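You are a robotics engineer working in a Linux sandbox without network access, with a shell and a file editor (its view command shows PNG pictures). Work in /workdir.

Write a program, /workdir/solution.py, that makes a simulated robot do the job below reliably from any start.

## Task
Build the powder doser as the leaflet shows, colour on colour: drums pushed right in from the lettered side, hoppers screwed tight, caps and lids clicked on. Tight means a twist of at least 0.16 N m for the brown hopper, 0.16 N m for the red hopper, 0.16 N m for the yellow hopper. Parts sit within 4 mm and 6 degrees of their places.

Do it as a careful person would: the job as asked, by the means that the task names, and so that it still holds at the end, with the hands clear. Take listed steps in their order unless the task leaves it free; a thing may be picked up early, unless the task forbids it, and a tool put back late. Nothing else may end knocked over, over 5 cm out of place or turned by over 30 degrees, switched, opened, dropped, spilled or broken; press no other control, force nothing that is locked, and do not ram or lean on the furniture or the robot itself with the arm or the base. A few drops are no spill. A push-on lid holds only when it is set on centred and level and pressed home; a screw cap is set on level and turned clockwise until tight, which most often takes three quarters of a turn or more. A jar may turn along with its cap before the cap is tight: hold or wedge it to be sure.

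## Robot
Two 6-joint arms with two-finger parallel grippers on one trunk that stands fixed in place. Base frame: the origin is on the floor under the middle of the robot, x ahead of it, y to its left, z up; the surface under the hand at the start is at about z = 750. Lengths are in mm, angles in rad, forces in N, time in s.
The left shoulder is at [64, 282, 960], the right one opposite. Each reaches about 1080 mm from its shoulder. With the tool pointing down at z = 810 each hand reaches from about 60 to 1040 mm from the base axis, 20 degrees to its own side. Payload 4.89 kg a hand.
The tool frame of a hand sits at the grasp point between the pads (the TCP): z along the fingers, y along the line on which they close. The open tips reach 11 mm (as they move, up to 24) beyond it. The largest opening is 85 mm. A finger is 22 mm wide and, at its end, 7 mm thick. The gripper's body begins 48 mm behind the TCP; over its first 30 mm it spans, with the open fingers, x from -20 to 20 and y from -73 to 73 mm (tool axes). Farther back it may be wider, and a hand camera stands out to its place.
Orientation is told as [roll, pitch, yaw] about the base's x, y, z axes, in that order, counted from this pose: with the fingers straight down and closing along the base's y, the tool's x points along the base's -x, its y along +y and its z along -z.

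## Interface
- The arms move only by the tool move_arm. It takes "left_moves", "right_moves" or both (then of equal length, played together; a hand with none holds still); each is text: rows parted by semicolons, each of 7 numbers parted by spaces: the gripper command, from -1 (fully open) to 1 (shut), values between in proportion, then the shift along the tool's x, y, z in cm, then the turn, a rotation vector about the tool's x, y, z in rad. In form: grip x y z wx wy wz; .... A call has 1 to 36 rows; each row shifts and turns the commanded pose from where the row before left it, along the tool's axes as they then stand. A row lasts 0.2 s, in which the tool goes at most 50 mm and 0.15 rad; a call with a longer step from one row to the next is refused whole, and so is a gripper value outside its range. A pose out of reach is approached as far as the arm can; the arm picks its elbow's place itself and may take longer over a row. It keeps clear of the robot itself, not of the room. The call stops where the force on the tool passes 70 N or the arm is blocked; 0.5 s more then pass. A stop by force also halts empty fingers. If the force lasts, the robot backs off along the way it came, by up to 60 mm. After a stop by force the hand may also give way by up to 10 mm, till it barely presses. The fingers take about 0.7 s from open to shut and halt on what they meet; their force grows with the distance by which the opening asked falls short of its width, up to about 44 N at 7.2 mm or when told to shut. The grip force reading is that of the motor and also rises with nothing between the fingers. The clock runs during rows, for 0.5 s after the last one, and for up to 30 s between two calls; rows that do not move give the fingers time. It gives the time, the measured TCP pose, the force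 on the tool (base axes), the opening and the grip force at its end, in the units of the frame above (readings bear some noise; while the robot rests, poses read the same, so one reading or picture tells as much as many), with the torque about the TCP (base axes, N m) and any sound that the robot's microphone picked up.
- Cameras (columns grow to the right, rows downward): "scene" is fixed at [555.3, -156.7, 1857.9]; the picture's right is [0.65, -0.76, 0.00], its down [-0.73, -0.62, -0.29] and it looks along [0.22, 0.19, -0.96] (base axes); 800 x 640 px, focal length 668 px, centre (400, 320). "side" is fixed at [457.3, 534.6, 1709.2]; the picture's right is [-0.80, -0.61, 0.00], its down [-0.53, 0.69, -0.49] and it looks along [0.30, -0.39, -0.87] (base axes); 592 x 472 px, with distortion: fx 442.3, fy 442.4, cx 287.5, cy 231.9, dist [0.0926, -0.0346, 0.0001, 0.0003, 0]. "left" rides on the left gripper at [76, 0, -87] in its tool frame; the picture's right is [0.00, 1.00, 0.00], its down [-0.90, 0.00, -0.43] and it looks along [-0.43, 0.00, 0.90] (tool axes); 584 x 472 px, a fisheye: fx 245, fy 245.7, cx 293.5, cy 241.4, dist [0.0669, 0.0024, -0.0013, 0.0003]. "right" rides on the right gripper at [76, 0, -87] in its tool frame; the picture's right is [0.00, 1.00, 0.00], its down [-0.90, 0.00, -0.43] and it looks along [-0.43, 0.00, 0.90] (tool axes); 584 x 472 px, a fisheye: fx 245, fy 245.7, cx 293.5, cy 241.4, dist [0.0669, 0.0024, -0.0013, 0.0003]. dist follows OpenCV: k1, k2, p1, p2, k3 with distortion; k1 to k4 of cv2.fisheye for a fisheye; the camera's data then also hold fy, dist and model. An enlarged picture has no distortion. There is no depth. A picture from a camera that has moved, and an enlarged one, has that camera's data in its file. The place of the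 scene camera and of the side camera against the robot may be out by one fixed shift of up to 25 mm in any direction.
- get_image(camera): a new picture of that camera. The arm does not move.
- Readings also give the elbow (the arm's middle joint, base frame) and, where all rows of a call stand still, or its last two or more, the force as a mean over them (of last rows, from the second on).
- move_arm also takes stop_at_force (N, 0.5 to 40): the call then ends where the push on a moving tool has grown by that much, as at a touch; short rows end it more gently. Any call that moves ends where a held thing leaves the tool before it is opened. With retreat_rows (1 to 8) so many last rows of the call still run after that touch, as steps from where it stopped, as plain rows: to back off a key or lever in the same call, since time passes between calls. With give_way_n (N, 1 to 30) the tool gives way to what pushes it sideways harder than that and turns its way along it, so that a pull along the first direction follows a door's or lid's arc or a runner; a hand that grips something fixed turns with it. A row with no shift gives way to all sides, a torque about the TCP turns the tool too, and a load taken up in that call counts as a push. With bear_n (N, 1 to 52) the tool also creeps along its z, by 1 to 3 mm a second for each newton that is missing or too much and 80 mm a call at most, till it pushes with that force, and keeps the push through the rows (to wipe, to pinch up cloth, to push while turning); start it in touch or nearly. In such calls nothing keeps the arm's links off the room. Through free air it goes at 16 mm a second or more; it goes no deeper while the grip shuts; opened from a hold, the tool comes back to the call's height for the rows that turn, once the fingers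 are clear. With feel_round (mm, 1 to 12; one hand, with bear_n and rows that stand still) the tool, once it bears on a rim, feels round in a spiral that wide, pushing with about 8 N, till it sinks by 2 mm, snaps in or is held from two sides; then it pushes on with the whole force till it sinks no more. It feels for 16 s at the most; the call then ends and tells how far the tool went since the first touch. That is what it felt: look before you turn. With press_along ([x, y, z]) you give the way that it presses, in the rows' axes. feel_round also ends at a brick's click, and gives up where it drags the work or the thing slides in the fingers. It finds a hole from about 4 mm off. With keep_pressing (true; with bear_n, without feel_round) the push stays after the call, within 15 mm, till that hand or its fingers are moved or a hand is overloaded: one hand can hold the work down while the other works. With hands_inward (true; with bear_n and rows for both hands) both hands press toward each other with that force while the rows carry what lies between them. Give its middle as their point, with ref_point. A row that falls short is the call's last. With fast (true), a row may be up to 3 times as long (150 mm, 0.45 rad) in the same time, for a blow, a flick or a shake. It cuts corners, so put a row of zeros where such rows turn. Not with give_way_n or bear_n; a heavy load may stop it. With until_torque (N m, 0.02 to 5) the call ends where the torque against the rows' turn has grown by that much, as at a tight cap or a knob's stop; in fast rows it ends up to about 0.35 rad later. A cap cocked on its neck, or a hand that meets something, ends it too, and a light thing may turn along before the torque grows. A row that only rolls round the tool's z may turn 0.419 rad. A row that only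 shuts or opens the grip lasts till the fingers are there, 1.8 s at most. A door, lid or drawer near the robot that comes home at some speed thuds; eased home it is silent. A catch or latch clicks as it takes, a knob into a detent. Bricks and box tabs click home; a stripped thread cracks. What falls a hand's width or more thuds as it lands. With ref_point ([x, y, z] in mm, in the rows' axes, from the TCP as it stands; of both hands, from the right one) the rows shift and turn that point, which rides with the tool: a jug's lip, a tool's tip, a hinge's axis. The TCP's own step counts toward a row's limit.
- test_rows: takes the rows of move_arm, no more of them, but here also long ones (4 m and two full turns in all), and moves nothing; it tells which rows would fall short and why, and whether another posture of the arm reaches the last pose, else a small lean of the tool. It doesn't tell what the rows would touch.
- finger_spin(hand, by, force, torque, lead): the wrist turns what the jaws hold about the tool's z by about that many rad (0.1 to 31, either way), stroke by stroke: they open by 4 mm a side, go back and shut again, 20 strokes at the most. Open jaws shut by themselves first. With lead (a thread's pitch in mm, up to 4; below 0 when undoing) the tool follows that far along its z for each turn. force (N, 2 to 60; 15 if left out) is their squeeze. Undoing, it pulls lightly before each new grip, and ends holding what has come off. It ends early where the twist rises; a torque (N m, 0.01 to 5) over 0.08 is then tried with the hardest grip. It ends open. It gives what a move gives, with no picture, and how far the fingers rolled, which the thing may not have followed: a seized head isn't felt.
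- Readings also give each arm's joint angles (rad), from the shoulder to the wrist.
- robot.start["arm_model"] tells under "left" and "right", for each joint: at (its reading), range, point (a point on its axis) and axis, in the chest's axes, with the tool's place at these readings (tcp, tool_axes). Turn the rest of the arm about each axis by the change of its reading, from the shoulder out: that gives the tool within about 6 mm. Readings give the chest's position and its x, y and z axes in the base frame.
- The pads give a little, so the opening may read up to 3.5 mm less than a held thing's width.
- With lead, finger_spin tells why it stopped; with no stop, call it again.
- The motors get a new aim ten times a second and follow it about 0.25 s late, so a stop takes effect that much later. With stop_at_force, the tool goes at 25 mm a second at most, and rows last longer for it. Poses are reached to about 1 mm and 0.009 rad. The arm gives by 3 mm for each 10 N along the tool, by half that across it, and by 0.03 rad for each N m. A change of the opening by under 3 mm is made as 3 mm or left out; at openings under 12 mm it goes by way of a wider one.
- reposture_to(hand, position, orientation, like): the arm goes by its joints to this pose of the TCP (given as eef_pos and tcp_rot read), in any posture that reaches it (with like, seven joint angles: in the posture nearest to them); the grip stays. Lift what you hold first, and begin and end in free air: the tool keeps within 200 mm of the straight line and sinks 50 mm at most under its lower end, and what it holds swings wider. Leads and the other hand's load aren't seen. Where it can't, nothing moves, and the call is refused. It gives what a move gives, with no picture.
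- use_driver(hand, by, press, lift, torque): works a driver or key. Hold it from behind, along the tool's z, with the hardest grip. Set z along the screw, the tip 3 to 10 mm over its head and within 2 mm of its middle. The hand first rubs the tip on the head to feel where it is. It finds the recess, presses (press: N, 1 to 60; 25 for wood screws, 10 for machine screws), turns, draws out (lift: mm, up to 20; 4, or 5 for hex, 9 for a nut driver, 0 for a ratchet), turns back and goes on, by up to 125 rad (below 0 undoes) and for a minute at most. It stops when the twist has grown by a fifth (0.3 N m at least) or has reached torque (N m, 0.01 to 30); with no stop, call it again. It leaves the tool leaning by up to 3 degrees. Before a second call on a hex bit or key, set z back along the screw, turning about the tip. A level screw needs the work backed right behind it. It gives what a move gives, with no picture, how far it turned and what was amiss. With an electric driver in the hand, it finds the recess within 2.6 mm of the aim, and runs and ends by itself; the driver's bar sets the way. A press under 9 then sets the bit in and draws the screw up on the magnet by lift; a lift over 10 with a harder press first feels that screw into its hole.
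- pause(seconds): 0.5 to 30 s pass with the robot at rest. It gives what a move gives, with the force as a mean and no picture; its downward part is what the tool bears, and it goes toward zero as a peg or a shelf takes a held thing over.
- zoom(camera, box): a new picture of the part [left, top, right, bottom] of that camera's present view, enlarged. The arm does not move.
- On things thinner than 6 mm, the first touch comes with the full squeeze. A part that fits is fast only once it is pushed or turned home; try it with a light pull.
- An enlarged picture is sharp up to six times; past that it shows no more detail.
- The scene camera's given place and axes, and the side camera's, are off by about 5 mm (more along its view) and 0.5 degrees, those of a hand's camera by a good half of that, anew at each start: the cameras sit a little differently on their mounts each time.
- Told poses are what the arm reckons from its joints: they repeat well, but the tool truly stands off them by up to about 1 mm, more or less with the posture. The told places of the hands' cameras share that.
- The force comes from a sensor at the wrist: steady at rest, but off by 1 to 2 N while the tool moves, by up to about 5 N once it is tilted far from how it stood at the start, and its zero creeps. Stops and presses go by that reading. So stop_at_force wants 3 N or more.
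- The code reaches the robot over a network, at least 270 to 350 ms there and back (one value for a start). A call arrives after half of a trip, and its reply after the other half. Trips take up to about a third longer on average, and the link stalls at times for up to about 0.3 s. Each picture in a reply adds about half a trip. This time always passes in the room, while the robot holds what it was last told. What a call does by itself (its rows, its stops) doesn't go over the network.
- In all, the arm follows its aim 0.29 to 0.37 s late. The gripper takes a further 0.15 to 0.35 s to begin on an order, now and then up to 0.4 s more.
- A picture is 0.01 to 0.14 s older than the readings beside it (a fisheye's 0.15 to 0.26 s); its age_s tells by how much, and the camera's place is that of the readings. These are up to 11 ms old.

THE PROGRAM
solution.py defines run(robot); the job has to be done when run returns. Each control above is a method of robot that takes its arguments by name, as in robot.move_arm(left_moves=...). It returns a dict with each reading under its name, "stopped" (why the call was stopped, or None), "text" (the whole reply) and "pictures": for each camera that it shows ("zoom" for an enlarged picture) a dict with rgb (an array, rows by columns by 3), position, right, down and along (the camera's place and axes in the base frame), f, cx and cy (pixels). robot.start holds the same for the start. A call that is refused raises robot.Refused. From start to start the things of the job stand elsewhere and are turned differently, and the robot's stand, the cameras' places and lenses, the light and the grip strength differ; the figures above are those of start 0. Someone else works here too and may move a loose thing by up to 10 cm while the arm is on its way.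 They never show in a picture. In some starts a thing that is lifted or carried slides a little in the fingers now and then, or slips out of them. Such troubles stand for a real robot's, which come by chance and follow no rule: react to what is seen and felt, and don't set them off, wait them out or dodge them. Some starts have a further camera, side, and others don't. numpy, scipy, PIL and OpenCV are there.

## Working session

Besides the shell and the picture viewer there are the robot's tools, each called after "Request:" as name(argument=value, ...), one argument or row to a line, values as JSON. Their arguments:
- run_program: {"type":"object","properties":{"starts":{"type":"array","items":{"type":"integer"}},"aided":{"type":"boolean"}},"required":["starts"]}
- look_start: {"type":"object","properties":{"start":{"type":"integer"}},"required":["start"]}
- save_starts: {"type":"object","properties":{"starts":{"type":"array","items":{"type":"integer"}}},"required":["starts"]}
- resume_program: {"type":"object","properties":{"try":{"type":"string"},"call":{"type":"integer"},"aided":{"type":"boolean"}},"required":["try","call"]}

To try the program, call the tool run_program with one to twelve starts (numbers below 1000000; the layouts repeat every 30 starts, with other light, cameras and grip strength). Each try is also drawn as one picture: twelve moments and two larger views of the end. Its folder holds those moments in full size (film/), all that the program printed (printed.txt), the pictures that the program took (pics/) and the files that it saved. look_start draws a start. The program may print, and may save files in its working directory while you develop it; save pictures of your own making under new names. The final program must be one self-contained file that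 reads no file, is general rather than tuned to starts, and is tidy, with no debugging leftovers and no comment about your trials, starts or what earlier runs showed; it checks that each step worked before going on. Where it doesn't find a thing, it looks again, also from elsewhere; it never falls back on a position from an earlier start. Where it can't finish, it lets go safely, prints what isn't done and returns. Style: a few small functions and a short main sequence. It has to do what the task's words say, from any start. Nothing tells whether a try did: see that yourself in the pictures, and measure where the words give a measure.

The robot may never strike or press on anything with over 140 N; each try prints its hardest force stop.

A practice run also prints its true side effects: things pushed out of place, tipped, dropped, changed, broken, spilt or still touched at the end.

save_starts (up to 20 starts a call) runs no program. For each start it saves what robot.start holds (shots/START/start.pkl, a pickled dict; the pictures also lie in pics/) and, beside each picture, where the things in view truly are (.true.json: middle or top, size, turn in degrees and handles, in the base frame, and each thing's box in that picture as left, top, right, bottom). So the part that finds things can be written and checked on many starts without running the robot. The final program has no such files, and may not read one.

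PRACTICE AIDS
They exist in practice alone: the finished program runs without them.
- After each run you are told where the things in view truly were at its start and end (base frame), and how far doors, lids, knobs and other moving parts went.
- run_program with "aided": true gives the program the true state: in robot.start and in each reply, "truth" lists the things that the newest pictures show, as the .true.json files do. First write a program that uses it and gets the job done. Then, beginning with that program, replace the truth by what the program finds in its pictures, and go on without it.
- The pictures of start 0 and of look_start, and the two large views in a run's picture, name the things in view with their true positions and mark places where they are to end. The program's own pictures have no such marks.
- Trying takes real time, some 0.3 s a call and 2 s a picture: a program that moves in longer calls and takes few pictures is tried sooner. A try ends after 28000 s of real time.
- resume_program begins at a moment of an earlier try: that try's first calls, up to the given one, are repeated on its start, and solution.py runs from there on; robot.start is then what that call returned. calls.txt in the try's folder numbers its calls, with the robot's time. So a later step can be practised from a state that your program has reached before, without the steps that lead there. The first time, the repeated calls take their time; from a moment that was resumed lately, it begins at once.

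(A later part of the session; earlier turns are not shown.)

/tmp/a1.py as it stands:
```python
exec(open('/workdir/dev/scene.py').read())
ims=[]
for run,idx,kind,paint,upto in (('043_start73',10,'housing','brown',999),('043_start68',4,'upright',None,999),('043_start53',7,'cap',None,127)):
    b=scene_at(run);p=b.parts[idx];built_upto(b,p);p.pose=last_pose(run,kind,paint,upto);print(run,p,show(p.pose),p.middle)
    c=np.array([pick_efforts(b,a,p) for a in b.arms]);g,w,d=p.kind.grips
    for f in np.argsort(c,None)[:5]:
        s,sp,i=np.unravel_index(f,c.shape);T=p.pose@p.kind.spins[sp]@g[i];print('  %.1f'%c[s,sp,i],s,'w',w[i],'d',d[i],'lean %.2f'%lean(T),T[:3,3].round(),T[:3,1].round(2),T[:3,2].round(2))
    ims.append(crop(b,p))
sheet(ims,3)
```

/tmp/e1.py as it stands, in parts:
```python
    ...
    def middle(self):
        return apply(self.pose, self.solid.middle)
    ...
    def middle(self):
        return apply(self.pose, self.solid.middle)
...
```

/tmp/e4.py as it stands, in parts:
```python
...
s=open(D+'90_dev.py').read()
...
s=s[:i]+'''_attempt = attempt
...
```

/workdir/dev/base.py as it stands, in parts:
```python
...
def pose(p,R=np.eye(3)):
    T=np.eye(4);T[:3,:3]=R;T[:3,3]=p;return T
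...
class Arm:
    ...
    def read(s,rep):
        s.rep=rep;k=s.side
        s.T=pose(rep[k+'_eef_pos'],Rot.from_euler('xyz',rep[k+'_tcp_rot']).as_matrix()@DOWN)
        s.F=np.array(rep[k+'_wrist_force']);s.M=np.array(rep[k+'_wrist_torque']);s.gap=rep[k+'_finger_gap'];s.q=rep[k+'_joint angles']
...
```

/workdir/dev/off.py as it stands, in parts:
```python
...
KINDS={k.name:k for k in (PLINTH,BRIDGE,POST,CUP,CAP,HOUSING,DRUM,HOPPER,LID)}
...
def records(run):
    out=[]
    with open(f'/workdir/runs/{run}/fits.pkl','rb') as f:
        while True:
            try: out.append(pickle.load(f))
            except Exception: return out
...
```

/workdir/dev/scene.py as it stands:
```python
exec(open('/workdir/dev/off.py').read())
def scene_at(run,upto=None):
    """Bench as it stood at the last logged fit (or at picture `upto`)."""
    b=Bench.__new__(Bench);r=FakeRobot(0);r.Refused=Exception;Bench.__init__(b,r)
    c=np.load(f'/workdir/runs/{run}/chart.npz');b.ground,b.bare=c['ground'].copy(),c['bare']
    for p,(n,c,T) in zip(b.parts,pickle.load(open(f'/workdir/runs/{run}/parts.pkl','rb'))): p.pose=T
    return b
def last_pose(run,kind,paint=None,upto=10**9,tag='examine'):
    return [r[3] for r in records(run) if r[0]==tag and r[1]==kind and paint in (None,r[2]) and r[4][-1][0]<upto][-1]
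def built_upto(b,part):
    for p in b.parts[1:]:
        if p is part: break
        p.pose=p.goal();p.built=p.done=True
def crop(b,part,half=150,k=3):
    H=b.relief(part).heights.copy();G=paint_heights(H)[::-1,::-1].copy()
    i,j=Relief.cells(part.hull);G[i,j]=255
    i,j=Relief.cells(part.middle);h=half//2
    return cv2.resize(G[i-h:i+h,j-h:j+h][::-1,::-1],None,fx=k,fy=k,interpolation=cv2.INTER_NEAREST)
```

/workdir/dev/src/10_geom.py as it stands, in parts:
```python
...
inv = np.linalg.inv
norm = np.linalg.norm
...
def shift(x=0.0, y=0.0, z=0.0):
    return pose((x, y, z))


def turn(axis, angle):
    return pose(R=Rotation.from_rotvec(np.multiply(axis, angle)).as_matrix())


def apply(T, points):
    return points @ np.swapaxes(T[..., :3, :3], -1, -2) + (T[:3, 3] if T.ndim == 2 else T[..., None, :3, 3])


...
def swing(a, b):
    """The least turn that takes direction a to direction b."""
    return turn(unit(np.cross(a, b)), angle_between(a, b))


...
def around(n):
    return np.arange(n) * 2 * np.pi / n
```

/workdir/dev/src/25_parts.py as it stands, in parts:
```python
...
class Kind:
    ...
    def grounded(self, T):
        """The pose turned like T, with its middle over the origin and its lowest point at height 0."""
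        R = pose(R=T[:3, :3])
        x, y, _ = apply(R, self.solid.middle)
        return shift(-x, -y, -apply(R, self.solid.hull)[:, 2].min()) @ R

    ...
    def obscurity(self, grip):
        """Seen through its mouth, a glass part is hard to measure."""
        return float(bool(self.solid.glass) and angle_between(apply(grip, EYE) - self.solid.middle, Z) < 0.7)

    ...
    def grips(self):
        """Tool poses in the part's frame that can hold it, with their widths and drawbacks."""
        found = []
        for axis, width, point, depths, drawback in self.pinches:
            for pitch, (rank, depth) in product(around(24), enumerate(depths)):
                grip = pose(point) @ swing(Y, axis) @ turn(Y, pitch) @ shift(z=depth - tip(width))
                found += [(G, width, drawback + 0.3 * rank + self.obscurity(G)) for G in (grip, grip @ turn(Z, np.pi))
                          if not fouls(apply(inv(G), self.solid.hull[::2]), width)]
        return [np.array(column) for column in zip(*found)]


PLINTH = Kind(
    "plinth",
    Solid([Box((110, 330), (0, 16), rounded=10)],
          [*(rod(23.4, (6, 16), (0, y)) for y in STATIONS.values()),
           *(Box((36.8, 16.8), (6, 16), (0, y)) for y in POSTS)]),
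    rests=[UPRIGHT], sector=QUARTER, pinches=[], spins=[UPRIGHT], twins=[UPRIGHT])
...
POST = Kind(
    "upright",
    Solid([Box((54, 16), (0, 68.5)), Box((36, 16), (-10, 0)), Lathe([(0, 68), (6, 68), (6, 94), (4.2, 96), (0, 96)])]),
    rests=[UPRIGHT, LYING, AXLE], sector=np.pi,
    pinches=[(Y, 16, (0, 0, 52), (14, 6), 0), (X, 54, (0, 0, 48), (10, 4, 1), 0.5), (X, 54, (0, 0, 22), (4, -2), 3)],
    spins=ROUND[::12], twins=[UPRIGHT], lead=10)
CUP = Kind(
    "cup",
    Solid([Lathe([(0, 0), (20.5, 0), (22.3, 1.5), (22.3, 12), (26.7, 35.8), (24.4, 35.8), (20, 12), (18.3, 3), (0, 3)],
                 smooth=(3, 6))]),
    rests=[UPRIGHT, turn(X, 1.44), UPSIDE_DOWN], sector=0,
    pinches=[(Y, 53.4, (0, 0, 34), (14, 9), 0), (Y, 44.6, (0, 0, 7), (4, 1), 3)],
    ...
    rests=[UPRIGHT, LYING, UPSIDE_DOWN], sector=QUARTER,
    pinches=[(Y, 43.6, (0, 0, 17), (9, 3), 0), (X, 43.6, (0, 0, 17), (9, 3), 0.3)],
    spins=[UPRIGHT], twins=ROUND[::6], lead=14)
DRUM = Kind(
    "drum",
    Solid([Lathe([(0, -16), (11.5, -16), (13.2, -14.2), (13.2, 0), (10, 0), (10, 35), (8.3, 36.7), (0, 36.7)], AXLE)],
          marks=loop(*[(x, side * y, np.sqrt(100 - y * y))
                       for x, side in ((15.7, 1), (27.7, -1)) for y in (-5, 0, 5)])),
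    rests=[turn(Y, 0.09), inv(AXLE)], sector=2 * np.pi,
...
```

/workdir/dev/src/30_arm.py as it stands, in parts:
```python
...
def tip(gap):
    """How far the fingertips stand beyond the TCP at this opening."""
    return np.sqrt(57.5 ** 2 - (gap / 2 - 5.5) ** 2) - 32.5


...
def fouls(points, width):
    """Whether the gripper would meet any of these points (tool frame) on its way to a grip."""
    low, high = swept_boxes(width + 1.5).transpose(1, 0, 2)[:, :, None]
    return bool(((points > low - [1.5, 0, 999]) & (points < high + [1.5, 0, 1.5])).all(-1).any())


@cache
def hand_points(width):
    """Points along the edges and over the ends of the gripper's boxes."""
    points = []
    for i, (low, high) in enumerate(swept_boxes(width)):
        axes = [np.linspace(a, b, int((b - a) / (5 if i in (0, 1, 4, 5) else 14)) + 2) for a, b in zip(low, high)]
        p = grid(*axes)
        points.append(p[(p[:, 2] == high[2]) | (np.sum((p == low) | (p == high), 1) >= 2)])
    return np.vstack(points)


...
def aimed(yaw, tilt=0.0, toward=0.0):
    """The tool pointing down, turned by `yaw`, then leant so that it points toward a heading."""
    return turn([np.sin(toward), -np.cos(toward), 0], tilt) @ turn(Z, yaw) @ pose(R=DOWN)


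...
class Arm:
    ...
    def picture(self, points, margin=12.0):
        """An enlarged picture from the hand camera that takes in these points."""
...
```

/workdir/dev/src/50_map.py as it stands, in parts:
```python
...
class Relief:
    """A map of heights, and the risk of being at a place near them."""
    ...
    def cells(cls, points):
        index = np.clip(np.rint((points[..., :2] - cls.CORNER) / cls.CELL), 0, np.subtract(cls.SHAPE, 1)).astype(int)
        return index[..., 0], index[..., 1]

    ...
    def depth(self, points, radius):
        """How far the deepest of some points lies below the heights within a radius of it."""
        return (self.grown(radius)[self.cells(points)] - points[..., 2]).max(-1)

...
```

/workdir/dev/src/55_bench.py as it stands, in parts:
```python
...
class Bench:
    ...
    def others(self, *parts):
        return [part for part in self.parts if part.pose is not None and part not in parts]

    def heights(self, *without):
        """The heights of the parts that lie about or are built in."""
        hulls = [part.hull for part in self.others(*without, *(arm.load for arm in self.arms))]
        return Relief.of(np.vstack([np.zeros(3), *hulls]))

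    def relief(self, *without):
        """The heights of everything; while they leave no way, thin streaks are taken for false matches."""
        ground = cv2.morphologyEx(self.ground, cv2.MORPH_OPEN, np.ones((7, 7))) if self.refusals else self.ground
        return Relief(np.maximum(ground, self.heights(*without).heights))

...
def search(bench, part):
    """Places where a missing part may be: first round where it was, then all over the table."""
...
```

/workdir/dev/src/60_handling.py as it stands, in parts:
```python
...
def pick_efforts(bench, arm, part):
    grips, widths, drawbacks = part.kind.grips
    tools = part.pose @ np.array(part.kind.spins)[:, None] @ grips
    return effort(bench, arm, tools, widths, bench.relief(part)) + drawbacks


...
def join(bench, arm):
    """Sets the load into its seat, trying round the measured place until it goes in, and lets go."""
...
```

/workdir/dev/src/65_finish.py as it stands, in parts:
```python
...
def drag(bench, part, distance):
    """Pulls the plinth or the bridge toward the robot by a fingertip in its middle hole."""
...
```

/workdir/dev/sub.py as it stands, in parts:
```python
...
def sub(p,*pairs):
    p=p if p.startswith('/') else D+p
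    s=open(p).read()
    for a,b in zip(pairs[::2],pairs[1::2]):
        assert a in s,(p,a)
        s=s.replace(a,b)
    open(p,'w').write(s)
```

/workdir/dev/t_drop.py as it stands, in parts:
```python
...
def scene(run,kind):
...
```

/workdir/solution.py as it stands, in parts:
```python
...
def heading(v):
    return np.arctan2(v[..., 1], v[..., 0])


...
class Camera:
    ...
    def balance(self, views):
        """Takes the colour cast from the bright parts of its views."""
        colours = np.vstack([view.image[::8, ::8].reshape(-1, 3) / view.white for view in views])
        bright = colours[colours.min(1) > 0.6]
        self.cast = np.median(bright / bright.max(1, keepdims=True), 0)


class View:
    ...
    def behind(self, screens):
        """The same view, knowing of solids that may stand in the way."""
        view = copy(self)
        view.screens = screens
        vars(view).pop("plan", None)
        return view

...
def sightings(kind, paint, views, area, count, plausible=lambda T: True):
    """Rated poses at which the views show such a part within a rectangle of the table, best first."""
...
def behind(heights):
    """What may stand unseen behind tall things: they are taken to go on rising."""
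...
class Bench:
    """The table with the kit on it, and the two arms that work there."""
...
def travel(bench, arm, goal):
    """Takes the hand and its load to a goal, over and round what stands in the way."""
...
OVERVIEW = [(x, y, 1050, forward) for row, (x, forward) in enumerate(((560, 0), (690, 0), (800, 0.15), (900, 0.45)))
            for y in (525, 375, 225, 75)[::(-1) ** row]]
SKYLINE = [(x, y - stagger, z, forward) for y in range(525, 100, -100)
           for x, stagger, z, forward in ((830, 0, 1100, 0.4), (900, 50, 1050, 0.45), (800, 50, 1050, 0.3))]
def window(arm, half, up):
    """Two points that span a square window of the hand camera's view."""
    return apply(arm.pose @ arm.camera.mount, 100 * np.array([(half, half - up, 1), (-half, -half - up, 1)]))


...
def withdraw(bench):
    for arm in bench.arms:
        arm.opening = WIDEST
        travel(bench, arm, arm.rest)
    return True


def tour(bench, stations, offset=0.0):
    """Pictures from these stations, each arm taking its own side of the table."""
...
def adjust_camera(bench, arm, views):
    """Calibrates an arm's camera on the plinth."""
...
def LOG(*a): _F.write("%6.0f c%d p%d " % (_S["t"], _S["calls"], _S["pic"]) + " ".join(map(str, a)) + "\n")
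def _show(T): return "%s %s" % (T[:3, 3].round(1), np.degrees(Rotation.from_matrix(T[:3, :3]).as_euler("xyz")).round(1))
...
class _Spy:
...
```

```bash
cd /workdir; cat > /tmp/z.py <<'EOF'
import re,glob,numpy as np
rows=[]
for f in sorted(glob.glob('/workdir/runs/04[23]_*/log.txt')):
    L=open(f).read().split('\n')
    for i,l in enumerate(L):
        m=re.search(r'examine (\w+ )?(cap|cup|lid|housing|upright|hopper|bridge|drum) r([\d.]+) n(\d) \[([^\]]*)\] \[([^\]]*)\]',l)
        if m and i+1<len(L) and 'cost plan' in L[i+1]:
            p=np.array(m[5].split(),float);a=np.array(m[6].split(),float)
            rows.append((m[2],f.split('/')[3],float(m[3]),p,a,L[i+1].split()[-1],[x for x in L[i+2:i+7] if 'in hand' in x][:1]))
for r in rows:
    if r[0]=='cap': print(r[1][4:],'r%.2f'%r[2],r[3].round(1),r[4][:2].round(0),r[5],re.search(r'slid (\[[^\]]*\])',r[6][0])[1] if r[6] else '-')
EOF
python /tmp/z.py
```

```text
start20 r0.80 [977.8 234.3 750.2] [ 0. -0.] 2.2 [ 0.1  0.1 -1. ]
start20 r0.68 [ 900.5 -429.8  759.2] [-1.  1.] 1.2 [ 0.2  0.2 -0.1]
start22 r0.70 [970.2 428.1 748.7] [ 0. -0.] 1.8 [ 0.4  0.8 -0.2]
start22 r0.77 [ 958.3 -219.8  744.9] [0. 0.] 5.4 [0.3 0.8 0.3]
start23 r0.82 [928.2 249.8 749.2] [-0. -0.] 21.9 [ 0.6 -0.5 -0. ]
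start23 r0.82 [ 909.8 -422.3  759.6] [-0.  0.] 1.2 [-0.1 -0.5 -0.2]
start24 r0.78 [931.9 379.6 750. ] [0. 0.] 0.9 [ 0.1 -0.  -0.5]
start24 r0.78 [ 920.7 -297.   765.8] [179.  -0.] 10.5 [ 0.3 -1.1  0.1]
start24 r0.82 [505.6 -26.1 766.2] [180.  -0.] 7.8 [ 0.4 -1.1 -1.6]
start24 r0.82 [500.5 -34.7 760.3] [ 91. -28.] 2.6 [-0.3 -0.2 -0.2]
start25 r0.76 [895.5 416.8 755.1] [-1. 31.] 2.0 [-0.5 -0.5  0.3]
start25 r0.81 [ 784.2 -228.8  759.6] [-0.  0.] 0.4 [ 0.   0.2 -0.6]
start26 r0.82 [943.6 370.9 760.2] [0. 0.] 3.2 [-0.1  0.4 -0.8]
start26 r0.81 [ 835.1 -228.9  759.7] [-0. -0.] 0.4 [ 0.7  0.2 -0.2]
start27 r0.80 [930.8 304.5 760.4] [ 0. -0.] 0.9 [-0.   0.4 -0.4]
start27 r0.79 [ 991.  -302.3  750.4] [-0. -0.] 1.4 [ 0.2 -0.2 -0.2]
start28 r0.83 [934.  258.  760.8] [-0. -0.] 0.9 [-0.   0.6 -0.4]
start28 r0.79 [ 986.2 -357.3  748.9] [0. 0.] 1.1 [ 0.6  0.9 -0.1]
start29 r0.74 [963.5 301.8 749.3] [1. 0.] 1.8 [ 0.6  0.2 -0.3]
start29 r0.79 [ 928.3 -383.4  760.3] [ 0. -0.] 0.8 [ 0.3  0.1 -0.1]
start51 r0.81 [907.4 258.4 750.5] [-0. -0.] 3.1 [ 0.   0.5 -0.1]
start51 r0.80 [ 903.8 -432.   755.7] [26. 22.] 1.6 [-0.6  0.3 -0.7]
start53 r0.76 [928.  248.7 752.8] [-0.  0.] 24.0 -
start53 r0.74 [930.3 247.2 753.7] [ 0. -0.] 20.0 -
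start53 r0.79 [932.5 246.2 753.3] [ 0. -0.] 21.2 -
start53 r0.68 [934.1 244.5 751.7] [-0.  0.] 25.6 -
start53 r0.75 [933.6 244.3 752.9] [-0.  0.] 19.6 -
start57 r0.80 [931.3 304.3 760.3] [ 0. -0.] 0.9 [-0.   0.4 -0.4]
start57 r0.76 [ 990.6 -303.3  748. ] [0. 0.] 1.6 [-0.1 -0.5 -1.7]
start58 r0.82 [932.8 256.6 761.9] [-0.  0.] 0.8 [-1.2 -0.2  0.6]
start58 r0.78 [ 986.5 -359.1  750. ] [-0. -0.] 0.9 [-0.2  0.3  0.1]
start61 r0.82 [975.9 316.  749.8] [-0.  0.] 2.2 [ 0.5 -0.5 -0.1]
start61 r0.81 [ 896.8 -329.7  760. ] [-0. -0.] 0.4 [ 0.2 -0.7  0.3]
start62 r0.79 [903.3 339.  759.1] [-0.  0.] 0.6 [ 0.4 -0.6 -0. ]
start62 r0.79 [ 904.5 -362.4  760.6] [ 0. -0.] 0.5 [ 0.3 -0.1 -0.8]
start69 r0.72 [918.2 405.7 748.8] [-0. -0.] 1.5 [ 0.5 -0.7  0.2]
start69 r0.81 [ 898.7 -259.8  760.6] [90.  0.] 6.0 -
start69 r0.85 [ 899.8 -259.   760.8] [91. 16.] 5.3 [-0.1 -0.4 -0.6]
start69 r0.82 [498.3 -57.3 760.9] [90. -1.] 2.5 [1.  0.2 0.4]
start70 r0.72 [877.1 299.8 749.7] [-0. -1.] 1.6 [-0.1 -0.2 -0.6]
start70 r0.78 [ 893.2 -290.4  748.2] [0. 0.] 1.2 [ 0.3  0.3 -1. ]
start73 r0.82 [922.4 414.6 766.8] [-179.   -0.] 8.4 [ 0.3 -0.4  0.8]
start73 r0.83 [505.8 206.2 761.6] [90. 14.] 2.5 [ 0.1 -0.4 -0.1]
start73 r0.78 [ 895.5 -194.   759.2] [-0. -0.] 0.6 -
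start73 r0.77 [ 895.4 -193.9  759.2] [0. 0.] 0.6 -
start73 r0.77 [ 895.5 -194.1  759.3] [-0.  0.] 0.8 [ 0.5  1.3 -1.9]
```

```bash
cd /workdir; export OMP_NUM_THREADS=1
cat > dev/t_hem.py <<'EOF'
exec(open('/workdir/dev/scene.py').read())
RUNS=['043_start51','043_start57','043_start62','043_start69','043_start70','043_start73']
def stage(run,kind,k):
    b=scene_at(run);b.plinth.pose=shift(min(810-b.plinth.pose[0,3],0))@b.plinth.pose
    L=[p for p in b.parts if p.kind is kind];p=L[k%len(L)];built_upto(b,p);return b,p
def drop(b,part,rng):
    H=b.relief(part);k=part.kind;x0,y0=b.plinth.middle[:2]
    while True:
        rest=k.rests[1 if k is POST else 0 if k is DRUM else rng.integers(len(k.rests))]
        T=turn(Z,rng.uniform(0,7))@k.grounded(rest@k.twins[rng.integers(len(k.twins))])
        xy=np.array([rng.uniform(x0-150,x0+220),y0+rng.normal(0,260)]);z=H.heights[Relief.cells(xy)]
        if z>761 or abs(xy[1])>560: continue
        hull=apply(T,k.solid.hull);T0=shift(*xy,z)
        if H.depth(apply(T0,hull),0)>1: continue
        a=rng.uniform(0,7);d=np.array([np.cos(a),np.sin(a),0])
        for _ in range(50):
            if H.depth(apply(T0,hull)+2*d,0)>1: break
            T0=pose(2*d)@T0
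        else: continue
        if H.heights[Relief.cells(T0[:3,3])]<z-1 or T0[0,3]>1060: continue
        return T0@T
def cases(kind,n):
    rng=np.random.default_rng(1)
    for run in RUNS:
        for k in range(n):
            b,p=stage(run,kind,k);p.pose=drop(b,p,rng);yield run,b,p
def best(b,p): return min(pick_efforts(b,a,p).min() for a in b.arms)
if __name__=='__main__':
  for kind in [KINDS[a] for a in sys.argv[1:]]:
    res=[];t=time.time()
    for run,b,p in cases(kind,15):
        c=d=best(b,p)
        if c>8:
            for o in b.others(p):
                if not o.built and norm(o.middle-p.middle)<130+o.solid.radius:
                    T,o.pose=o.pose,None;e=best(b,p);o.pose=T
                    if e<d-4: d=min(d,e+best(b,o)+4)
        res.append((c,d))
    res=np.array(res);print(kind.name,len(kind.grips[0]),'grips; direct >5 %.2f >12 %.2f >25 %.2f'%tuple((res[:,0]>x).mean() for x in (5,12,25)),'| aside >12 %.2f >25 %.2f'%tuple((res[:,1]>x).mean() for x in (12,25)),'%.0fs'%(time.time()-t),flush=True)
EOF
(python dev/t_hem.py housing upright cap cup > /tmp/d1.txt 2>&1 &); python dev/t_hem.py drum hopper lid > /tmp/d2.txt 2>&1; sleep 25; cat /tmp/d1.txt /tmp/d2.txt
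```

```text
housing 192 grips; direct >5 0.18 >12 0.18 >25 0.09 | aside >12 0.11 >25 0.07 4s
upright 308 grips; direct >5 0.22 >12 0.17 >25 0.08 | aside >12 0.10 >25 0.02 4s
cap 336 grips; direct >5 0.36 >12 0.27 >25 0.17 | aside >12 0.22 >25 0.12 9s
cup 132 grips; direct >5 0.04 >12 0.03 >25 0.02 | aside >12 0.00 >25 0.00 7s
drum 2928 grips; direct >5 0.24 >12 0.14 >25 0.02 | aside >12 0.12 >25 0.02 5s
hopper 222 grips; direct >5 0.02 >12 0.02 >25 0.00 | aside >12 0.02 >25 0.00 6s
lid 114 grips; direct >5 0.20 >12 0.17 >25 0.07 | aside >12 0.17 >25 0.07 5s
```

```bash
cd /workdir; export OMP_NUM_THREADS=1; cat dev/sub.py; python - <<'EOF'
exec(open('/workdir/dev/sub.py').read())
sub('25_parts.py',
'''            for pitch, (rank, depth) in product(around(24), enumerate(depths)):
                grip = pose(point) @ swing(Y, axis) @ turn(Y, pitch) @ shift(z=depth - tip(width))
                found += [(G, width, drawback + 0.3 * rank + self.obscurity(G)) for G in (grip, grip @ turn(Z, np.pi))
                          if not fouls(apply(inv(G), self.solid.hull[::2]), width)]
''','''            for pitch, (rank, depth), aside in product(around(24), enumerate(depths), (0, -6, 6)):
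                grip = pose(point) @ swing(Y, axis) @ turn(Y, pitch) @ shift(aside, 0, depth - tip(width))
                if not fouls(apply(inv(grip), self.solid.hull[::2]), width):
                    found += [(G, width, drawback + 0.3 * rank + abs(aside) / 2 + self.obscurity(G))
                              for G in (grip, grip @ turn(Z, np.pi))]
''',
'''    pinches=[(Y, 16, (0, 0, 52), (14, 6), 0), (X, 54, (0, 0, 48), (10, 4, 1), 0.5), (X, 54, (0, 0, 22), (4, -2), 3)],
''','''    pinches=[(Y, 16, (0, 0, 52), (14, 6), 0), (X, 54, (0, 0, 48), (10, 4, 1), 0.5), (X, 54, (0, 0, 22), (4, -2), 3),
             (X, 54, (0, 0, 60), (-3,), 4), (X, 12, (0, 0, 86), (4, 2), 5), (X, 36, (0, 0, -13), (4, 0), 5),
             *((Y, 16, (x, 0, z), (6, 0), 4) for x in (-18, 18) for z in (8, 58))],
''',
'''    pinches=[(Y, 43.6, (0, 0, 17), (9, 3), 0), (X, 43.6, (0, 0, 17), (9, 3), 0.3)],
''','''    pinches=[(Y, 43.6, (0, 0, 17), (9, 3, -4), 0), (X, 43.6, (0, 0, 17), (9, 3, -4), 0.3),
             *((axis, width, (0, 0, z), (8, 4, 0), 5) for axis in (X, Y) for width, z in ((22, -12.5), (34, 46.5)))],
''')
EOF
(python dev/t_hem.py housing upright cap cup > /tmp/d1.txt 2>&1 &); python dev/t_hem.py drum hopper lid > /tmp/d2.txt 2>&1; sleep 40; cat /tmp/d1.txt /tmp/d2.txt; python /tmp/a1.py
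```

```text
D='/workdir/dev/src/'
def sub(p,*pairs):
    p=p if p.startswith('/') else D+p
    s=open(p).read()
    for a,b in zip(pairs[::2],pairs[1::2]):
        assert a in s,(p,a)
        s=s.replace(a,b)
    open(p,'w').write(s)
housing 1524 grips; direct >5 0.10 >12 0.01 >25 0.01 | aside >12 0.01 >25 0.01 5s
upright 2330 grips; direct >5 0.19 >12 0.03 >25 0.02 | aside >12 0.02 >25 0.01 7s
cap 1008 grips; direct >5 0.27 >12 0.13 >25 0.09 | aside >12 0.11 >25 0.07 22s
cup 426 grips; direct >5 0.04 >12 0.03 >25 0.02 | aside >12 0.00 >25 0.00 16s
drum 8416 grips; direct >5 0.22 >12 0.06 >25 0.01 | aside >12 0.04 >25 0.01 9s
hopper 664 grips; direct >5 0.02 >12 0.00 >25 0.00 | aside >12 0.00 >25 0.00 15s
lid 380 grips; direct >5 0.20 >12 0.12 >25 0.06 | aside >12 0.12 >25 0.06 10s
043_start73 brown housing [925.39 376.68 771.82] [ 174.4   88.4 -131.5] [934.19 388.82 771.4 ]
  6.7 0 w 22.0 d 5.6 lean 0.50 [911. 357. 794.] [-0.81  0.59  0.  ] [ 0.28  0.39 -0.88]
  6.8 0 w 22.0 d 5.6 lean 0.50 [911. 357. 794.] [ 0.81 -0.59 -0.  ] [ 0.28  0.39 -0.88]
  7.6 0 w 22.0 d 5.3 lean 0.50 [912. 359. 790.] [-0.81  0.59  0.  ] [ 0.28  0.39 -0.88]
  7.7 0 w 22.0 d 5.6 lean 0.76 [908. 353. 790.] [-0.81  0.59  0.  ] [ 0.4   0.56 -0.73]
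  7.7 0 w 22.0 d 5.3 lean 0.50 [912. 359. 790.] [ 0.81 -0.59 -0.  ] [ 0.28  0.39 -0.88]
043_start68 upright [812.43 275.15 767.92] [89.7 25.2 -0.8] [811.92 232.16 768.12]
  8.0 0 w 12 d 5.3 lean 0.51 [821. 195. 788.] [ 0.9  -0.01 -0.43] [-0.41 -0.26 -0.87]
  8.0 0 w 12 d 5.3 lean 0.51 [821. 195. 788.] [ 0.9  -0.01 -0.43] [-0.41 -0.26 -0.87]
  8.0 0 w 12 d 5.3 lean 0.51 [821. 195. 788.] [-0.9   0.01  0.43] [-0.41 -0.26 -0.87]
  8.0 0 w 12 d 5.3 lean 0.51 [821. 195. 788.] [-0.9   0.01  0.43] [-0.41 -0.26 -0.87]
  10.6 0 w 12 d 5.0 lean 0.51 [820. 195. 787.] [ 0.9  -0.01 -0.43] [-0.41 -0.26 -0.87]
043_start53 cap [928.   248.75 752.8 ] [-0.1  0.1 -0. ] [928.02 248.76 761.3 ]
  5.5 0 w 22.6 d 3.3 lean 0.26 [928. 249. 784.] [-1.  0.  0.] [-0.   -0.26 -0.97]
  5.5 0 w 22.6 d 3.3 lean 0.26 [928. 249. 784.] [-1.  0.  0.] [-0.   -0.26 -0.97]
  5.8 0 w 22.6 d 3.6 lean 0.26 [928. 249. 786.] [-1.  0.  0.] [-0.   -0.26 -0.97]
  5.8 0 w 22.6 d 3.6 lean 0.26 [928. 249. 786.] [-1.  0.  0.] [-0.   -0.26 -0.97]
  6.1 0 w 22.6 d 3.9 lean 0.26 [928. 250. 788.] [-1.  0.  0.] [-0.   -0.26 -0.97]
```

```bash
cd /workdir; export OMP_NUM_THREADS=1; cat > /tmp/z2.py <<'EOF'
exec(open('/workdir/dev/off.py').read())
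import re
for d in sorted(glob.glob('/workdir/runs/04[23]_*')):
    run=d.split('/')[-1];out=[]
    for r in records(run):
        if r[0]!='examine': continue
        k=KINDS[r[1]];T=r[3];low=apply(T,k.solid.hull)[:,2].min();rest=min(k.turns,key=lambda rest:norm(rest[2,:3]-T[2,:3]))
        if low<764.5 and norm(rest[2,:3]-T[2,:3])<.05 and k not in(PLINTH,POST) and not(k is CUP and abs(low-755)<2.5):
            e=low-749.6-10*(low>755)
            out.append((r[1][:3],T[0,3],T[1,3],e))
    e=np.array([o[3] for o in out if o[0]!='dru']);print(run[4:],'n%d mean %.1f sd %.1f'%(len(e),e.mean(),e.std()),' '.join('%s(%.0f,%.0f):%.1f'%o for o in out if abs(o[3])>1.8))
EOF
python /tmp/z2.py
```

```text
start20 n14 mean -0.2 sd 0.5 
start21 n6 mean -2.5 sd 4.8 cup(922,-270):-12.5 cup(955,7):-3.8
start22 n14 mean -1.8 sd 2.3 cap(958,-220):-4.8 hou(833,-219):-4.5 hou(664,-18):-4.2 hop(907,-306):4.8 lid(706,-306):-4.5
start23 n11 mean -0.5 sd 0.4 
start24 n15 mean -0.4 sd 0.6 
start25 n14 mean -0.4 sd 0.6 
start26 n15 mean 0.1 sd 0.4 
start27 n44 mean -0.1 sd 0.6 bri(926,-60):-3.2
start28 n14 mean -0.1 sd 1.9 bri(926,-194):-2.9 bri(874,-130):-1.8 bri(879,-46):4.7 bri(928,-212):2.3
start29 n12 mean -0.2 sd 0.6 
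start51 n12 mean 0.2 sd 0.5 
start53 n10 mean 1.1 sd 2.5 bri(871,-97):-4.1 cup(858,179):1.8 cap(928,249):3.2 cap(930,247):4.0 cap(932,246):3.6 cap(934,244):2.1 cap(934,244):3.2
start57 n11 mean -0.2 sd 0.9 
start58 n11 mean 0.6 sd 0.9 cap(933,257):2.2 hou(907,385):2.7
start61 n14 mean 0.1 sd 0.4 
start62 n13 mean -0.1 sd 0.8 
start68 n4 mean -0.7 sd 0.2 
start69 n16 mean -0.8 sd 0.5 
start70 n15 mean -0.8 sd 0.5 
start73 n11 mean -0.4 sd 0.4 
```

```bash
cd /workdir; export OMP_NUM_THREADS=1; for r in 042_start22 043_start53 043_start58 043_start57 043_start61; do echo == $r; grep "fix \[" runs/$r/log.txt; grep "examine plinth\|examine bridge" runs/$r/log.txt | head -4| cut -c1-150; grep "refit plinth" runs/$r/log.txt | head -14 | awk '{$1="";$2="";$4="";$5="";$6="";printf "%s;",$0}'; echo; done; python - <<'EOF'
import pickle,glob,numpy as np
for d in sorted(glob.glob('/workdir/runs/04[23]_*')):
    P=pickle.load(open(d+'/parts.pkl','rb'));T=P[0][2]
    print(d[-2:],'plinth z %.1f'%T[2,3],'tilt',np.degrees(T[2,:2]).round(2),[l for l in open(d+'/log.txt') if 'fix [' in l][0].split('fix')[1].strip())
EOF
```

```text
== 042_start22
   275 c153 p72 fix [ 3.1 -0.2  4.9] [-0.2 -0.5  0. ] [ 3.  -8.6  4.9] [-0.3 -0.2 -0.1]
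   310 c158 p74   examine plinth r0.61 n2 [792.1 105.6 748.2] [-0.1 -0.  -3.6] moved 6.7 
   318 c162 p76   examine bridge r0.69 n2 [913.9 105.5 748.8] [ 0.2 -0.5 -0.6] moved 0.6 
   629 c308 p126   examine bridge r0.68 n2 [914.  105.2 749. ] [ 0.1 -0.4 -0.5] moved 0.4 
   679 c331 p132   examine bridge r0.59 n2 [790.8 105.7 835.2] [ 0.2  0.  -3.5] moved 1.8 
  p81    r0.74 n468 moved [-0. -0. 0.4] 0.1;  p82    r0.75 n886 moved [-0. 0.2 0.1] 0.0;  p84    r0.80 n429 moved [-0.1 -0. -0.2] 0.1;  p89    r0.74 n394 moved [ 0.1 0.1 -0.1] 0.0;  p90    r0.76 n765 moved [-0. 0. -0.1] 0.0;  p92    r0.74 n451 moved [-0.1 -0.3 0. ] 0.1;  p97    r0.71 n325 moved [ 0.2 -0.2 0.1] 0.1;  p98    r0.70 n628 moved [ 0.1 0.1 -0.1] 0.0;  p100    r0.77 n474 moved [-0. -0. 0.1] 0.0;  p105    r0.77 n371 moved [-0. 0.3 -0.1] 0.0;  p106    r0.74 n671 moved [-0.1 -0.2 -0. ] 0.0;  p108    r0.71 n396 moved [-0.1 -0.4 -0.1] 0.0;  p121    r0.46 n403 moved [ 1.1 1.4 -0.5] 0.1;  p122    r0.56 n757 moved [ 0.3 -0.2 -1.4] 0.2;
== 043_start53
   272 c153 p72 fix [-2.8  2.  -2.7] [ 0.1  0.2 -0.1] [-0.3 -3.7 -0.2] [ 0.4  0.1 -0.2]
   300 c157 p74   examine plinth r0.66 n2 [761.2 -98.3 749.5] [-0.   0.2 -1.6] moved 0.5 
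   308 c161 p76   examine bridge r0.68 n2 [871.4 -97.2 747.3] [-0.4 -1.4 -0.5] moved 2.1 
   590 c297 p118   examine bridge r0.76 n2 [870.7 -97.5 749.1] [ 0.  -0.9 -0.3] moved 1.9 
   638 c320 p124   examine bridge r0.66 n2 [762.3 -97.6 835.7] [-0.1 -0.5 -1.6] moved 0.9 
  p81    r0.72 n486 moved [ 0.3 0.1 -0.2] 0.2;  p82    r0.71 n913 moved [ 0.1 -0.1 -0.1] 0.0;  p84    r0.77 n445 moved [-0.1 0.2 -0.1] 0.1;  p89    r0.57 n391 moved [0.5 0.2 0.2] 0.0;  p90    r0.60 n762 moved [ 0.1 -0.2 0.7] 0.1;  p92    r0.72 n493 moved [-0.9 -0.5 -0.2] 0.3;  p97    r0.73 n401 moved [ 0.2 0.4 -0.3] 0.1;  p98    r0.75 n794 moved [ 0.1 0. -0.3] 0.0;  p100    r0.76 n456 moved [-0. -0.1 0.1] 0.1;  p105    r0.54 n356 moved [ 0.8 -0.3 0.1] 0.1;  p106    r0.58 n635 moved [ 0.2 -0.2 1. ] 0.1;  p108    r0.71 n405 moved [-0.7 -0. 0.5] 0.1;  p113    r0.57 n373 moved [-0.7 0.9 -0.8] 0.1;  p114    r0.74 n686 moved [ 0.4 -0.1 -1.1] 0.0;
== 043_start58
   278 c153 p72 fix [-2.6  5.8  4.5] [ 0.5  0.2 -0. ] [-4.5  1.   3.2] [ 0.2  0.  -0.1]
   307 c157 p74   examine plinth r0.63 n2 [780.1 -47.4 750. ] [-0.   0.3 -6.9] moved 0.2 
   316 c161 p76   examine bridge r0.73 n2 [929.1 -56.2 750.4] [-0.2 -0.5 -0.1] moved 0.4 
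   614 c295 p118   examine bridge r0.78 n2 [929.  -56.4 750.4] [-0.2 -0.4 -0.1] moved 0.2 
   664 c316 p124   examine bridge r0.72 n2 [780.1 -47.1 836.4] [-0.1 -0.  -6.8] moved 0.7 
  p81    r0.77 n433 moved [-0.3 0.3 0.2] 0.3;  p82    r0.76 n845 moved [ 0. -0. 0.] 0.0;  p84    r0.79 n444 moved [ 0.2 -0. -0.2] 0.0;  p89    r0.72 n382 moved [-0.1 -1. 0.1] 0.1;  p90    r0.68 n751 moved [ 0.2 -0.1 0.2] 0.0;  p92    r0.64 n432 moved [-1.6 0.4 -0.1] 0.0;  p97    r0.76 n382 moved [ 1.4 0.5 -0.1] 0.1;  p98    r0.78 n750 moved [ 0.1 0.1 -0.1] 0.0;  p100    r0.78 n439 moved [-0. -0.1 -0.2] 0.0;  p105    r0.76 n385 moved [ 0.4 -0.1 -0.7] 0.1;  p106    r0.68 n716 moved [ 0.3 -0.1 -0.2] 0.1;  p108    r0.72 n338 moved [-2.7 -0.2 0.1] 0.1;  p113    r0.78 n359 moved [2. 0.6 0.2] 0.1;  p114    r0.80 n661 moved [-0.1 -0. 0.2] 0.1;
== 043_start57
   268 c153 p72 fix [-0.2  2.3 -1. ] [ 0.1  0.  -0.1] [ 0.5  0.8 -6. ] [ 0.2  0.1 -0.2]
   295 c157 p74   examine plinth r0.70 n2 [807.2 -45.  748.6] [-0.1  0.3  2.8] moved 0.6 
   303 c161 p76   examine bridge r0.75 n2 [924.4 -60.3 749. ] [-0.  -0.5  0.5] moved 0.2 
   661 c320 p124   examine bridge r0.74 n2 [924.4 -60.2 748.9] [-0.1 -0.5  0.5] moved 0.1 
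   707 c343 p130   examine bridge r0.69 n2 [804.9 -45.1 835.3] [-0.1  0.1  3.5] moved 0.4 
  p81    r0.75 n397 moved [0.8 0.8 0.9] 0.4;  p82    r0.77 n798 moved [-0.3 0.1 0.5] 0.1;  p84    r0.76 n464 moved [-0.5 -0.8 -1. ] 0.0;  p89    r0.78 n378 moved [0.9 0.9 0.3] 0.1;  p90    r0.78 n738 moved [-0. -0.1 0.4] 0.0;  p92    r0.76 n456 moved [-0.4 -0.2 0.6] 0.1;  p97    r0.69 n523 moved [-0.9 -0.6 -0.9] 0.1;  p98    r0.73 n914 moved [ 0.3 0. -0.5] 0.1;  p100    r0.73 n461 moved [ 0.4 0. -0.3] 0.1;  p111    r0.70 n399 moved [1.4 0.6 0.3] 0.1;  p112    r0.69 n744 moved [-0.2 -0.1 0.4] 0.0;  p114    r0.50 n550 moved [-3.5 -1.9 0.4] 0.2;  p119    r0.55 n342 moved [ 0.6 0.7 -0.2] 0.1;  p120    r0.67 n625 moved [ 0. 0. -0.8] 0.3;
== 043_start61
   273 c153 p72 fix [2.9 1.6 1.7] [-0.  -0.3  0.3] [-1.8  0.4 -3.5] [-0.2  0.1 -0. ]
   301 c157 p74   examine plinth r0.78 n2 [794.7  -1.5 749.9] [-0.   0.1 -0.1] moved 0.2 
   318 c162 p76   examine bridge r0.82 n2 [916.2   0.8 750.4] [-0.  -0.3 -3.2] moved 1.6 
   608 c295 p118   examine bridge r0.80 n2 [916.3   0.7 750.5] [ 0.  -0.3 -3.2] moved 0.2 
   660 c317 p124   examine bridge r0.75 n2 [794.6  -1.3 836.4] [-0.1 -0.1  0.2] moved 0.6 
  p81    r0.79 n471 moved [0.2 0.8 0.1] 0.1;  p82    r0.78 n897 moved [ 0.1 -0.2 -0. ] 0.0;  p84    r0.78 n408 moved [-0.2 -0.6 -0. ] 0.1;  p89    r0.81 n505 moved [ 0.4 0.4 -0.2] 0.1;  p90    r0.81 n922 moved [ 0.1 0. -0.1] 0.1;  p92    r0.81 n439 moved [-0.4 0.2 0.3] 0.1;  p97    r0.74 n408 moved [-0.1 -0.5 -0.3] 0.0;  p98    r0.75 n802 moved [ 0.1 -0. -0.3] 0.0;  p100    r0.81 n457 moved [ 0.1 -0.1 0. ] 0.1;  p105    r0.82 n372 moved [-0.1 0.5 0.1] 0.0;  p106    r0.82 n676 moved [ 0.1 -0. 0. ] 0.0;  p108    r0.75 n417 moved [-0.1 -0.1 -0.2] 0.1;  p113    r0.80 n370 moved [ 0.1 -0.4 -0.3] 0.1;  p114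    r0.78 n667 moved [ 0.1 0.2 -0.1] 0.0;
20 plinth z 749.3 tilt [-0.35  0.03] [-1.   1.5  4.4] [-0.  0.  0.] [3.5 1.  4.2] [0.1 0.1 0.2]
21 plinth z 749.7 tilt [-0.21  0.07] [-2.   2.3  2.7] [-0.  -0.1  0.2] [2.2 0.9 2.7] [-0.  -0.3  0.1]
22 plinth z 744.1 tilt [3.89 0.06] [ 3.1 -0.2  4.9] [-0.2 -0.5  0. ] [ 3.  -8.6  4.9] [-0.3 -0.2 -0.1]
23 plinth z 749.1 tilt [-0.2   0.03] [-0.6  2.4 -1.7] [ 0.   0.1 -0. ] [ 3.1  2.6 -0.7] [ 0.5 -0.1  0.3]
24 plinth z 748.5 tilt [-0.28 -0.06] [ 2.   1.5 -0.4] [ 0.2 -0.1  0.1] [1.4 3.3 2.1] [ 0.1 -0.2  0.3]
25 plinth z 749.4 tilt [-0.14 -0.03] [0.3 0.  5.2] [ 0.1 -0.1 -0.2] [ 0.4 -0.9  2.5] [ 0.2 -0.5  0. ]
26 plinth z 749.5 tilt [-0.05  0.01] [ 0.9 -1.1 -7.3] [-0.1  0.2 -0.1] [-2.   2.  -1.7] [ 0.4 -0.2 -0.2]
27 plinth z 749.8 tilt [-0.22 -0.09] [ 0.3 -1.6  1. ] [-0.1 -0.2  0.1] [0.8 0.1 4.5] [ 0.1 -0.2 -0. ]
28 plinth z 749.0 tilt [-0.39 -0.1 ] [-0.5  0.3  2.6] [ 0.1 -0.1  0. ] [-0.4 -0.8 -5. ] [-0.  -0.3 -0.1]
29 plinth z 750.1 tilt [-0.27 -0.03] [-1.6 -0.7 -5.2] [-0.3 -0.4  0. ] [ 1.4  2.7 -0.3] [-0.  -0.2  0.1]
51 plinth z 749.7 tilt [-0.09 -0.05] [-0.4 -1.3 -0.7] [-0.1  0.   0.2] [-1.7  0.5  0.8] [ 0.2  0.  -0.4]
53 plinth z 749.2 tilt [-0.13 -0.09] [-2.8  2.  -2.7] [ 0.1  0.2 -0.1] [-0.3 -3.7 -0.2] [ 0.4  0.1 -0.2]
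57 plinth z 748.3 tilt [-0.23 -0.09] [-0.2  2.3 -1. ] [ 0.1  0.  -0.1] [ 0.5  0.8 -6. ] [ 0.2  0.1 -0.2]
58 plinth z 750.2 tilt [-0.25 -0.03] [-2.6  5.8  4.5] [ 0.5  0.2 -0. ] [-4.5  1.   3.2] [ 0.2  0.  -0.1]
61 plinth z 749.7 tilt [-0.15 -0.  ] [2.9 1.6 1.7] [-0.  -0.3  0.3] [-1.8  0.4 -3.5] [-0.2  0.1 -0. ]
62 plinth z 750.4 tilt [-0.11 -0.04] [ 2.5  2.4 -3.9] [ 0.  -0.1  0. ] [3.7 1.6 4. ] [ 0.  -0.1 -0. ]
68 plinth z 749.7 tilt [-0.17  0.01] [-0.7 -1.3  2.4] [ 0.3 -0.1 -0.5] [-0.6  1.7 -0.5] [-0.  -0.1  0. ]
69 plinth z 749.5 tilt [-0.2  -0.03] [ 3.8 -0.2 -0.5] [ 0.   0.2 -0.1] [-2.1  1.4 -5. ] [ 0.3 -0.1  0.1]
70 plinth z 748.6 tilt [-0.06 -0.04] [-0.1 -2.5  1.5] [-0.3 -0.1  0.1] [-1.3 -2.   0.5] [-0.  -0.  -0.3]
73 plinth z 748.9 tilt [-0.22 -0.02] [0.7 0.1 0.1] [-0.1 -0.   0.1] [ 1.3 -0.  -4.2] [-0.2 -0.3 -0.1]
```

```bash
cd /workdir; export OMP_NUM_THREADS=1; cat dev/build.py; cp solution.py dev/solution_043.py; python - <<'EOF'
exec(open('/workdir/dev/sub.py').read())
sub('30_arm.py','''@cache
def hand_points''','''def grasps(points, width):
    """Whether both pads would reach well over the widest place of these points (tool frame)."""
    x, y, z = points.T
    between = y[(abs(x) < 8) & (abs(z - tip(width) + 20) < 17.5)]
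    return min(between.max(initial=0), -between.min(initial=0)) > width / 2 - 0.15


@cache
def hand_points''')
sub('25_parts.py','''                if not fouls(apply(inv(grip), self.solid.hull[::2]), width):
''','''                hull = apply(inv(grip), self.solid.hull)
                if grasps(hull, width) and not fouls(hull[::2], width):
''')
EOF
cat > /tmp/g.py <<'EOF'
exec(open('/workdir/dev/off.py').read())
for k in KINDS.values():
    if k.pinches:
        t=time.time();g,w,d=k.grips;print(k.name,len(k.solid.hull),len(g),'%.1fs'%(time.time()-t),{(float(a),float(b)):int(((w==a)&(np.floor(d)==b)).sum()) for a in np.unique(w) for b in np.unique(np.floor(d[w==a]))})
EOF
python /tmp/g.py; python dev/build.py; cat >> solution.py <<'EOF'
def run(robot):
    bench = Bench(_Spy(robot))
    views = tour(bench, OVERVIEW, 0)
    for arm in bench.arms:
        arm.camera.balance([view for view in views if view.camera is arm.camera])
    found = sightings(PLINTH, bench.plinth.paint, views, bench.area, 1)
    bench.plinth.pose = found[0][1]
    pickle.dump(bench.plinth.pose, open("plinth0.pkl", "wb"))
    views = [view.behind([]) for view in views]
    for arm in bench.arms:
        adjust_camera(bench, arm, views)
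    pickle.dump([(a.camera.told, a.camera.fix, a.camera.cast) for a in bench.arms], open("cams.pkl", "wb"))
    LOG("fix", *[_show(a.camera.fix) for a in bench.arms], _show(bench.plinth.pose))
    del views
    for arm, (x, y, z, forward) in product(bench.arms, SKYLINE):
        tilt = np.array([forward, arm.side * max(y - 225, 0) / 1200])
        travel(bench, arm, shift(x, arm.side * y, z) @ aimed(0, norm(tilt), heading(tilt)))
        arm.picture(window(arm, 0.58, 0.16), 0)
    withdraw(bench)
EOF
```

```text
import glob,sys
pat='/workdir/dev/src/[1-8]*.py' if 'final' in sys.argv else '/workdir/dev/src/*.py'
s=''.join(open(f).read().rstrip('\n')+'\n\n\n' for f in sorted(glob.glob(pat))).rstrip('\n')+'\n'
compile(s,'solution.py','exec');open('/workdir/solution.py','w').write(s);print(len(s.splitlines()),'lines')
bridge 4494 432 0.4s {(56.0, 0.0): 48, (56.0, 1.0): 96, (56.0, 3.0): 96, (56.0, 4.0): 192}
upright 1344 2180 0.5s {(12.0, 5.0): 44, (12.0, 8.0): 52, (16.0, 0.0): 86, (16.0, 3.0): 172, (16.0, 4.0): 320, (16.0, 7.0): 636, (36.0, 5.0): 32, (36.0, 8.0): 28, (54.0, 0.0): 90, (54.0, 1.0): 48, (54.0, 3.0): 264, (54.0, 4.0): 144, (54.0, 6.0): 168, (54.0, 7.0): 96}
cup 1263 424 0.1s {(44.6, 3.0): 36, (44.6, 6.0): 100, (53.4, 0.0): 96, (53.4, 3.0): 192}
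cap 344 888 0.1s {(17.0, 3.0): 144, (17.0, 6.0): 288, (22.6, 0.0): 172, (22.6, 3.0): 284}
housing 1690 1228 0.5s {(22.0, 5.0): 112, (22.0, 8.0): 192, (34.0, 5.0): 32, (34.0, 8.0): 28, (43.6, 0.0): 288, (43.6, 3.0): 576}
drum 564 7744 1.2s {(20.0, 0.0): 706, (20.0, 3.0): 1908, (20.0, 6.0): 1242, (26.4, 0.0): 1152, (26.4, 3.0): 2304, (52.7, 3.0): 144, (52.7, 6.0): 288}
hopper 3059 520 0.2s {(56.4, 0.0): 126, (56.4, 1.0): 48, (56.4, 3.0): 250, (56.4, 4.0): 96}
lid 1012 374 0.1s {(18.0, 0.0): 18, (18.0, 3.0): 68, (57.6, 1.0): 96, (57.6, 4.0): 192}
2154 lines
```

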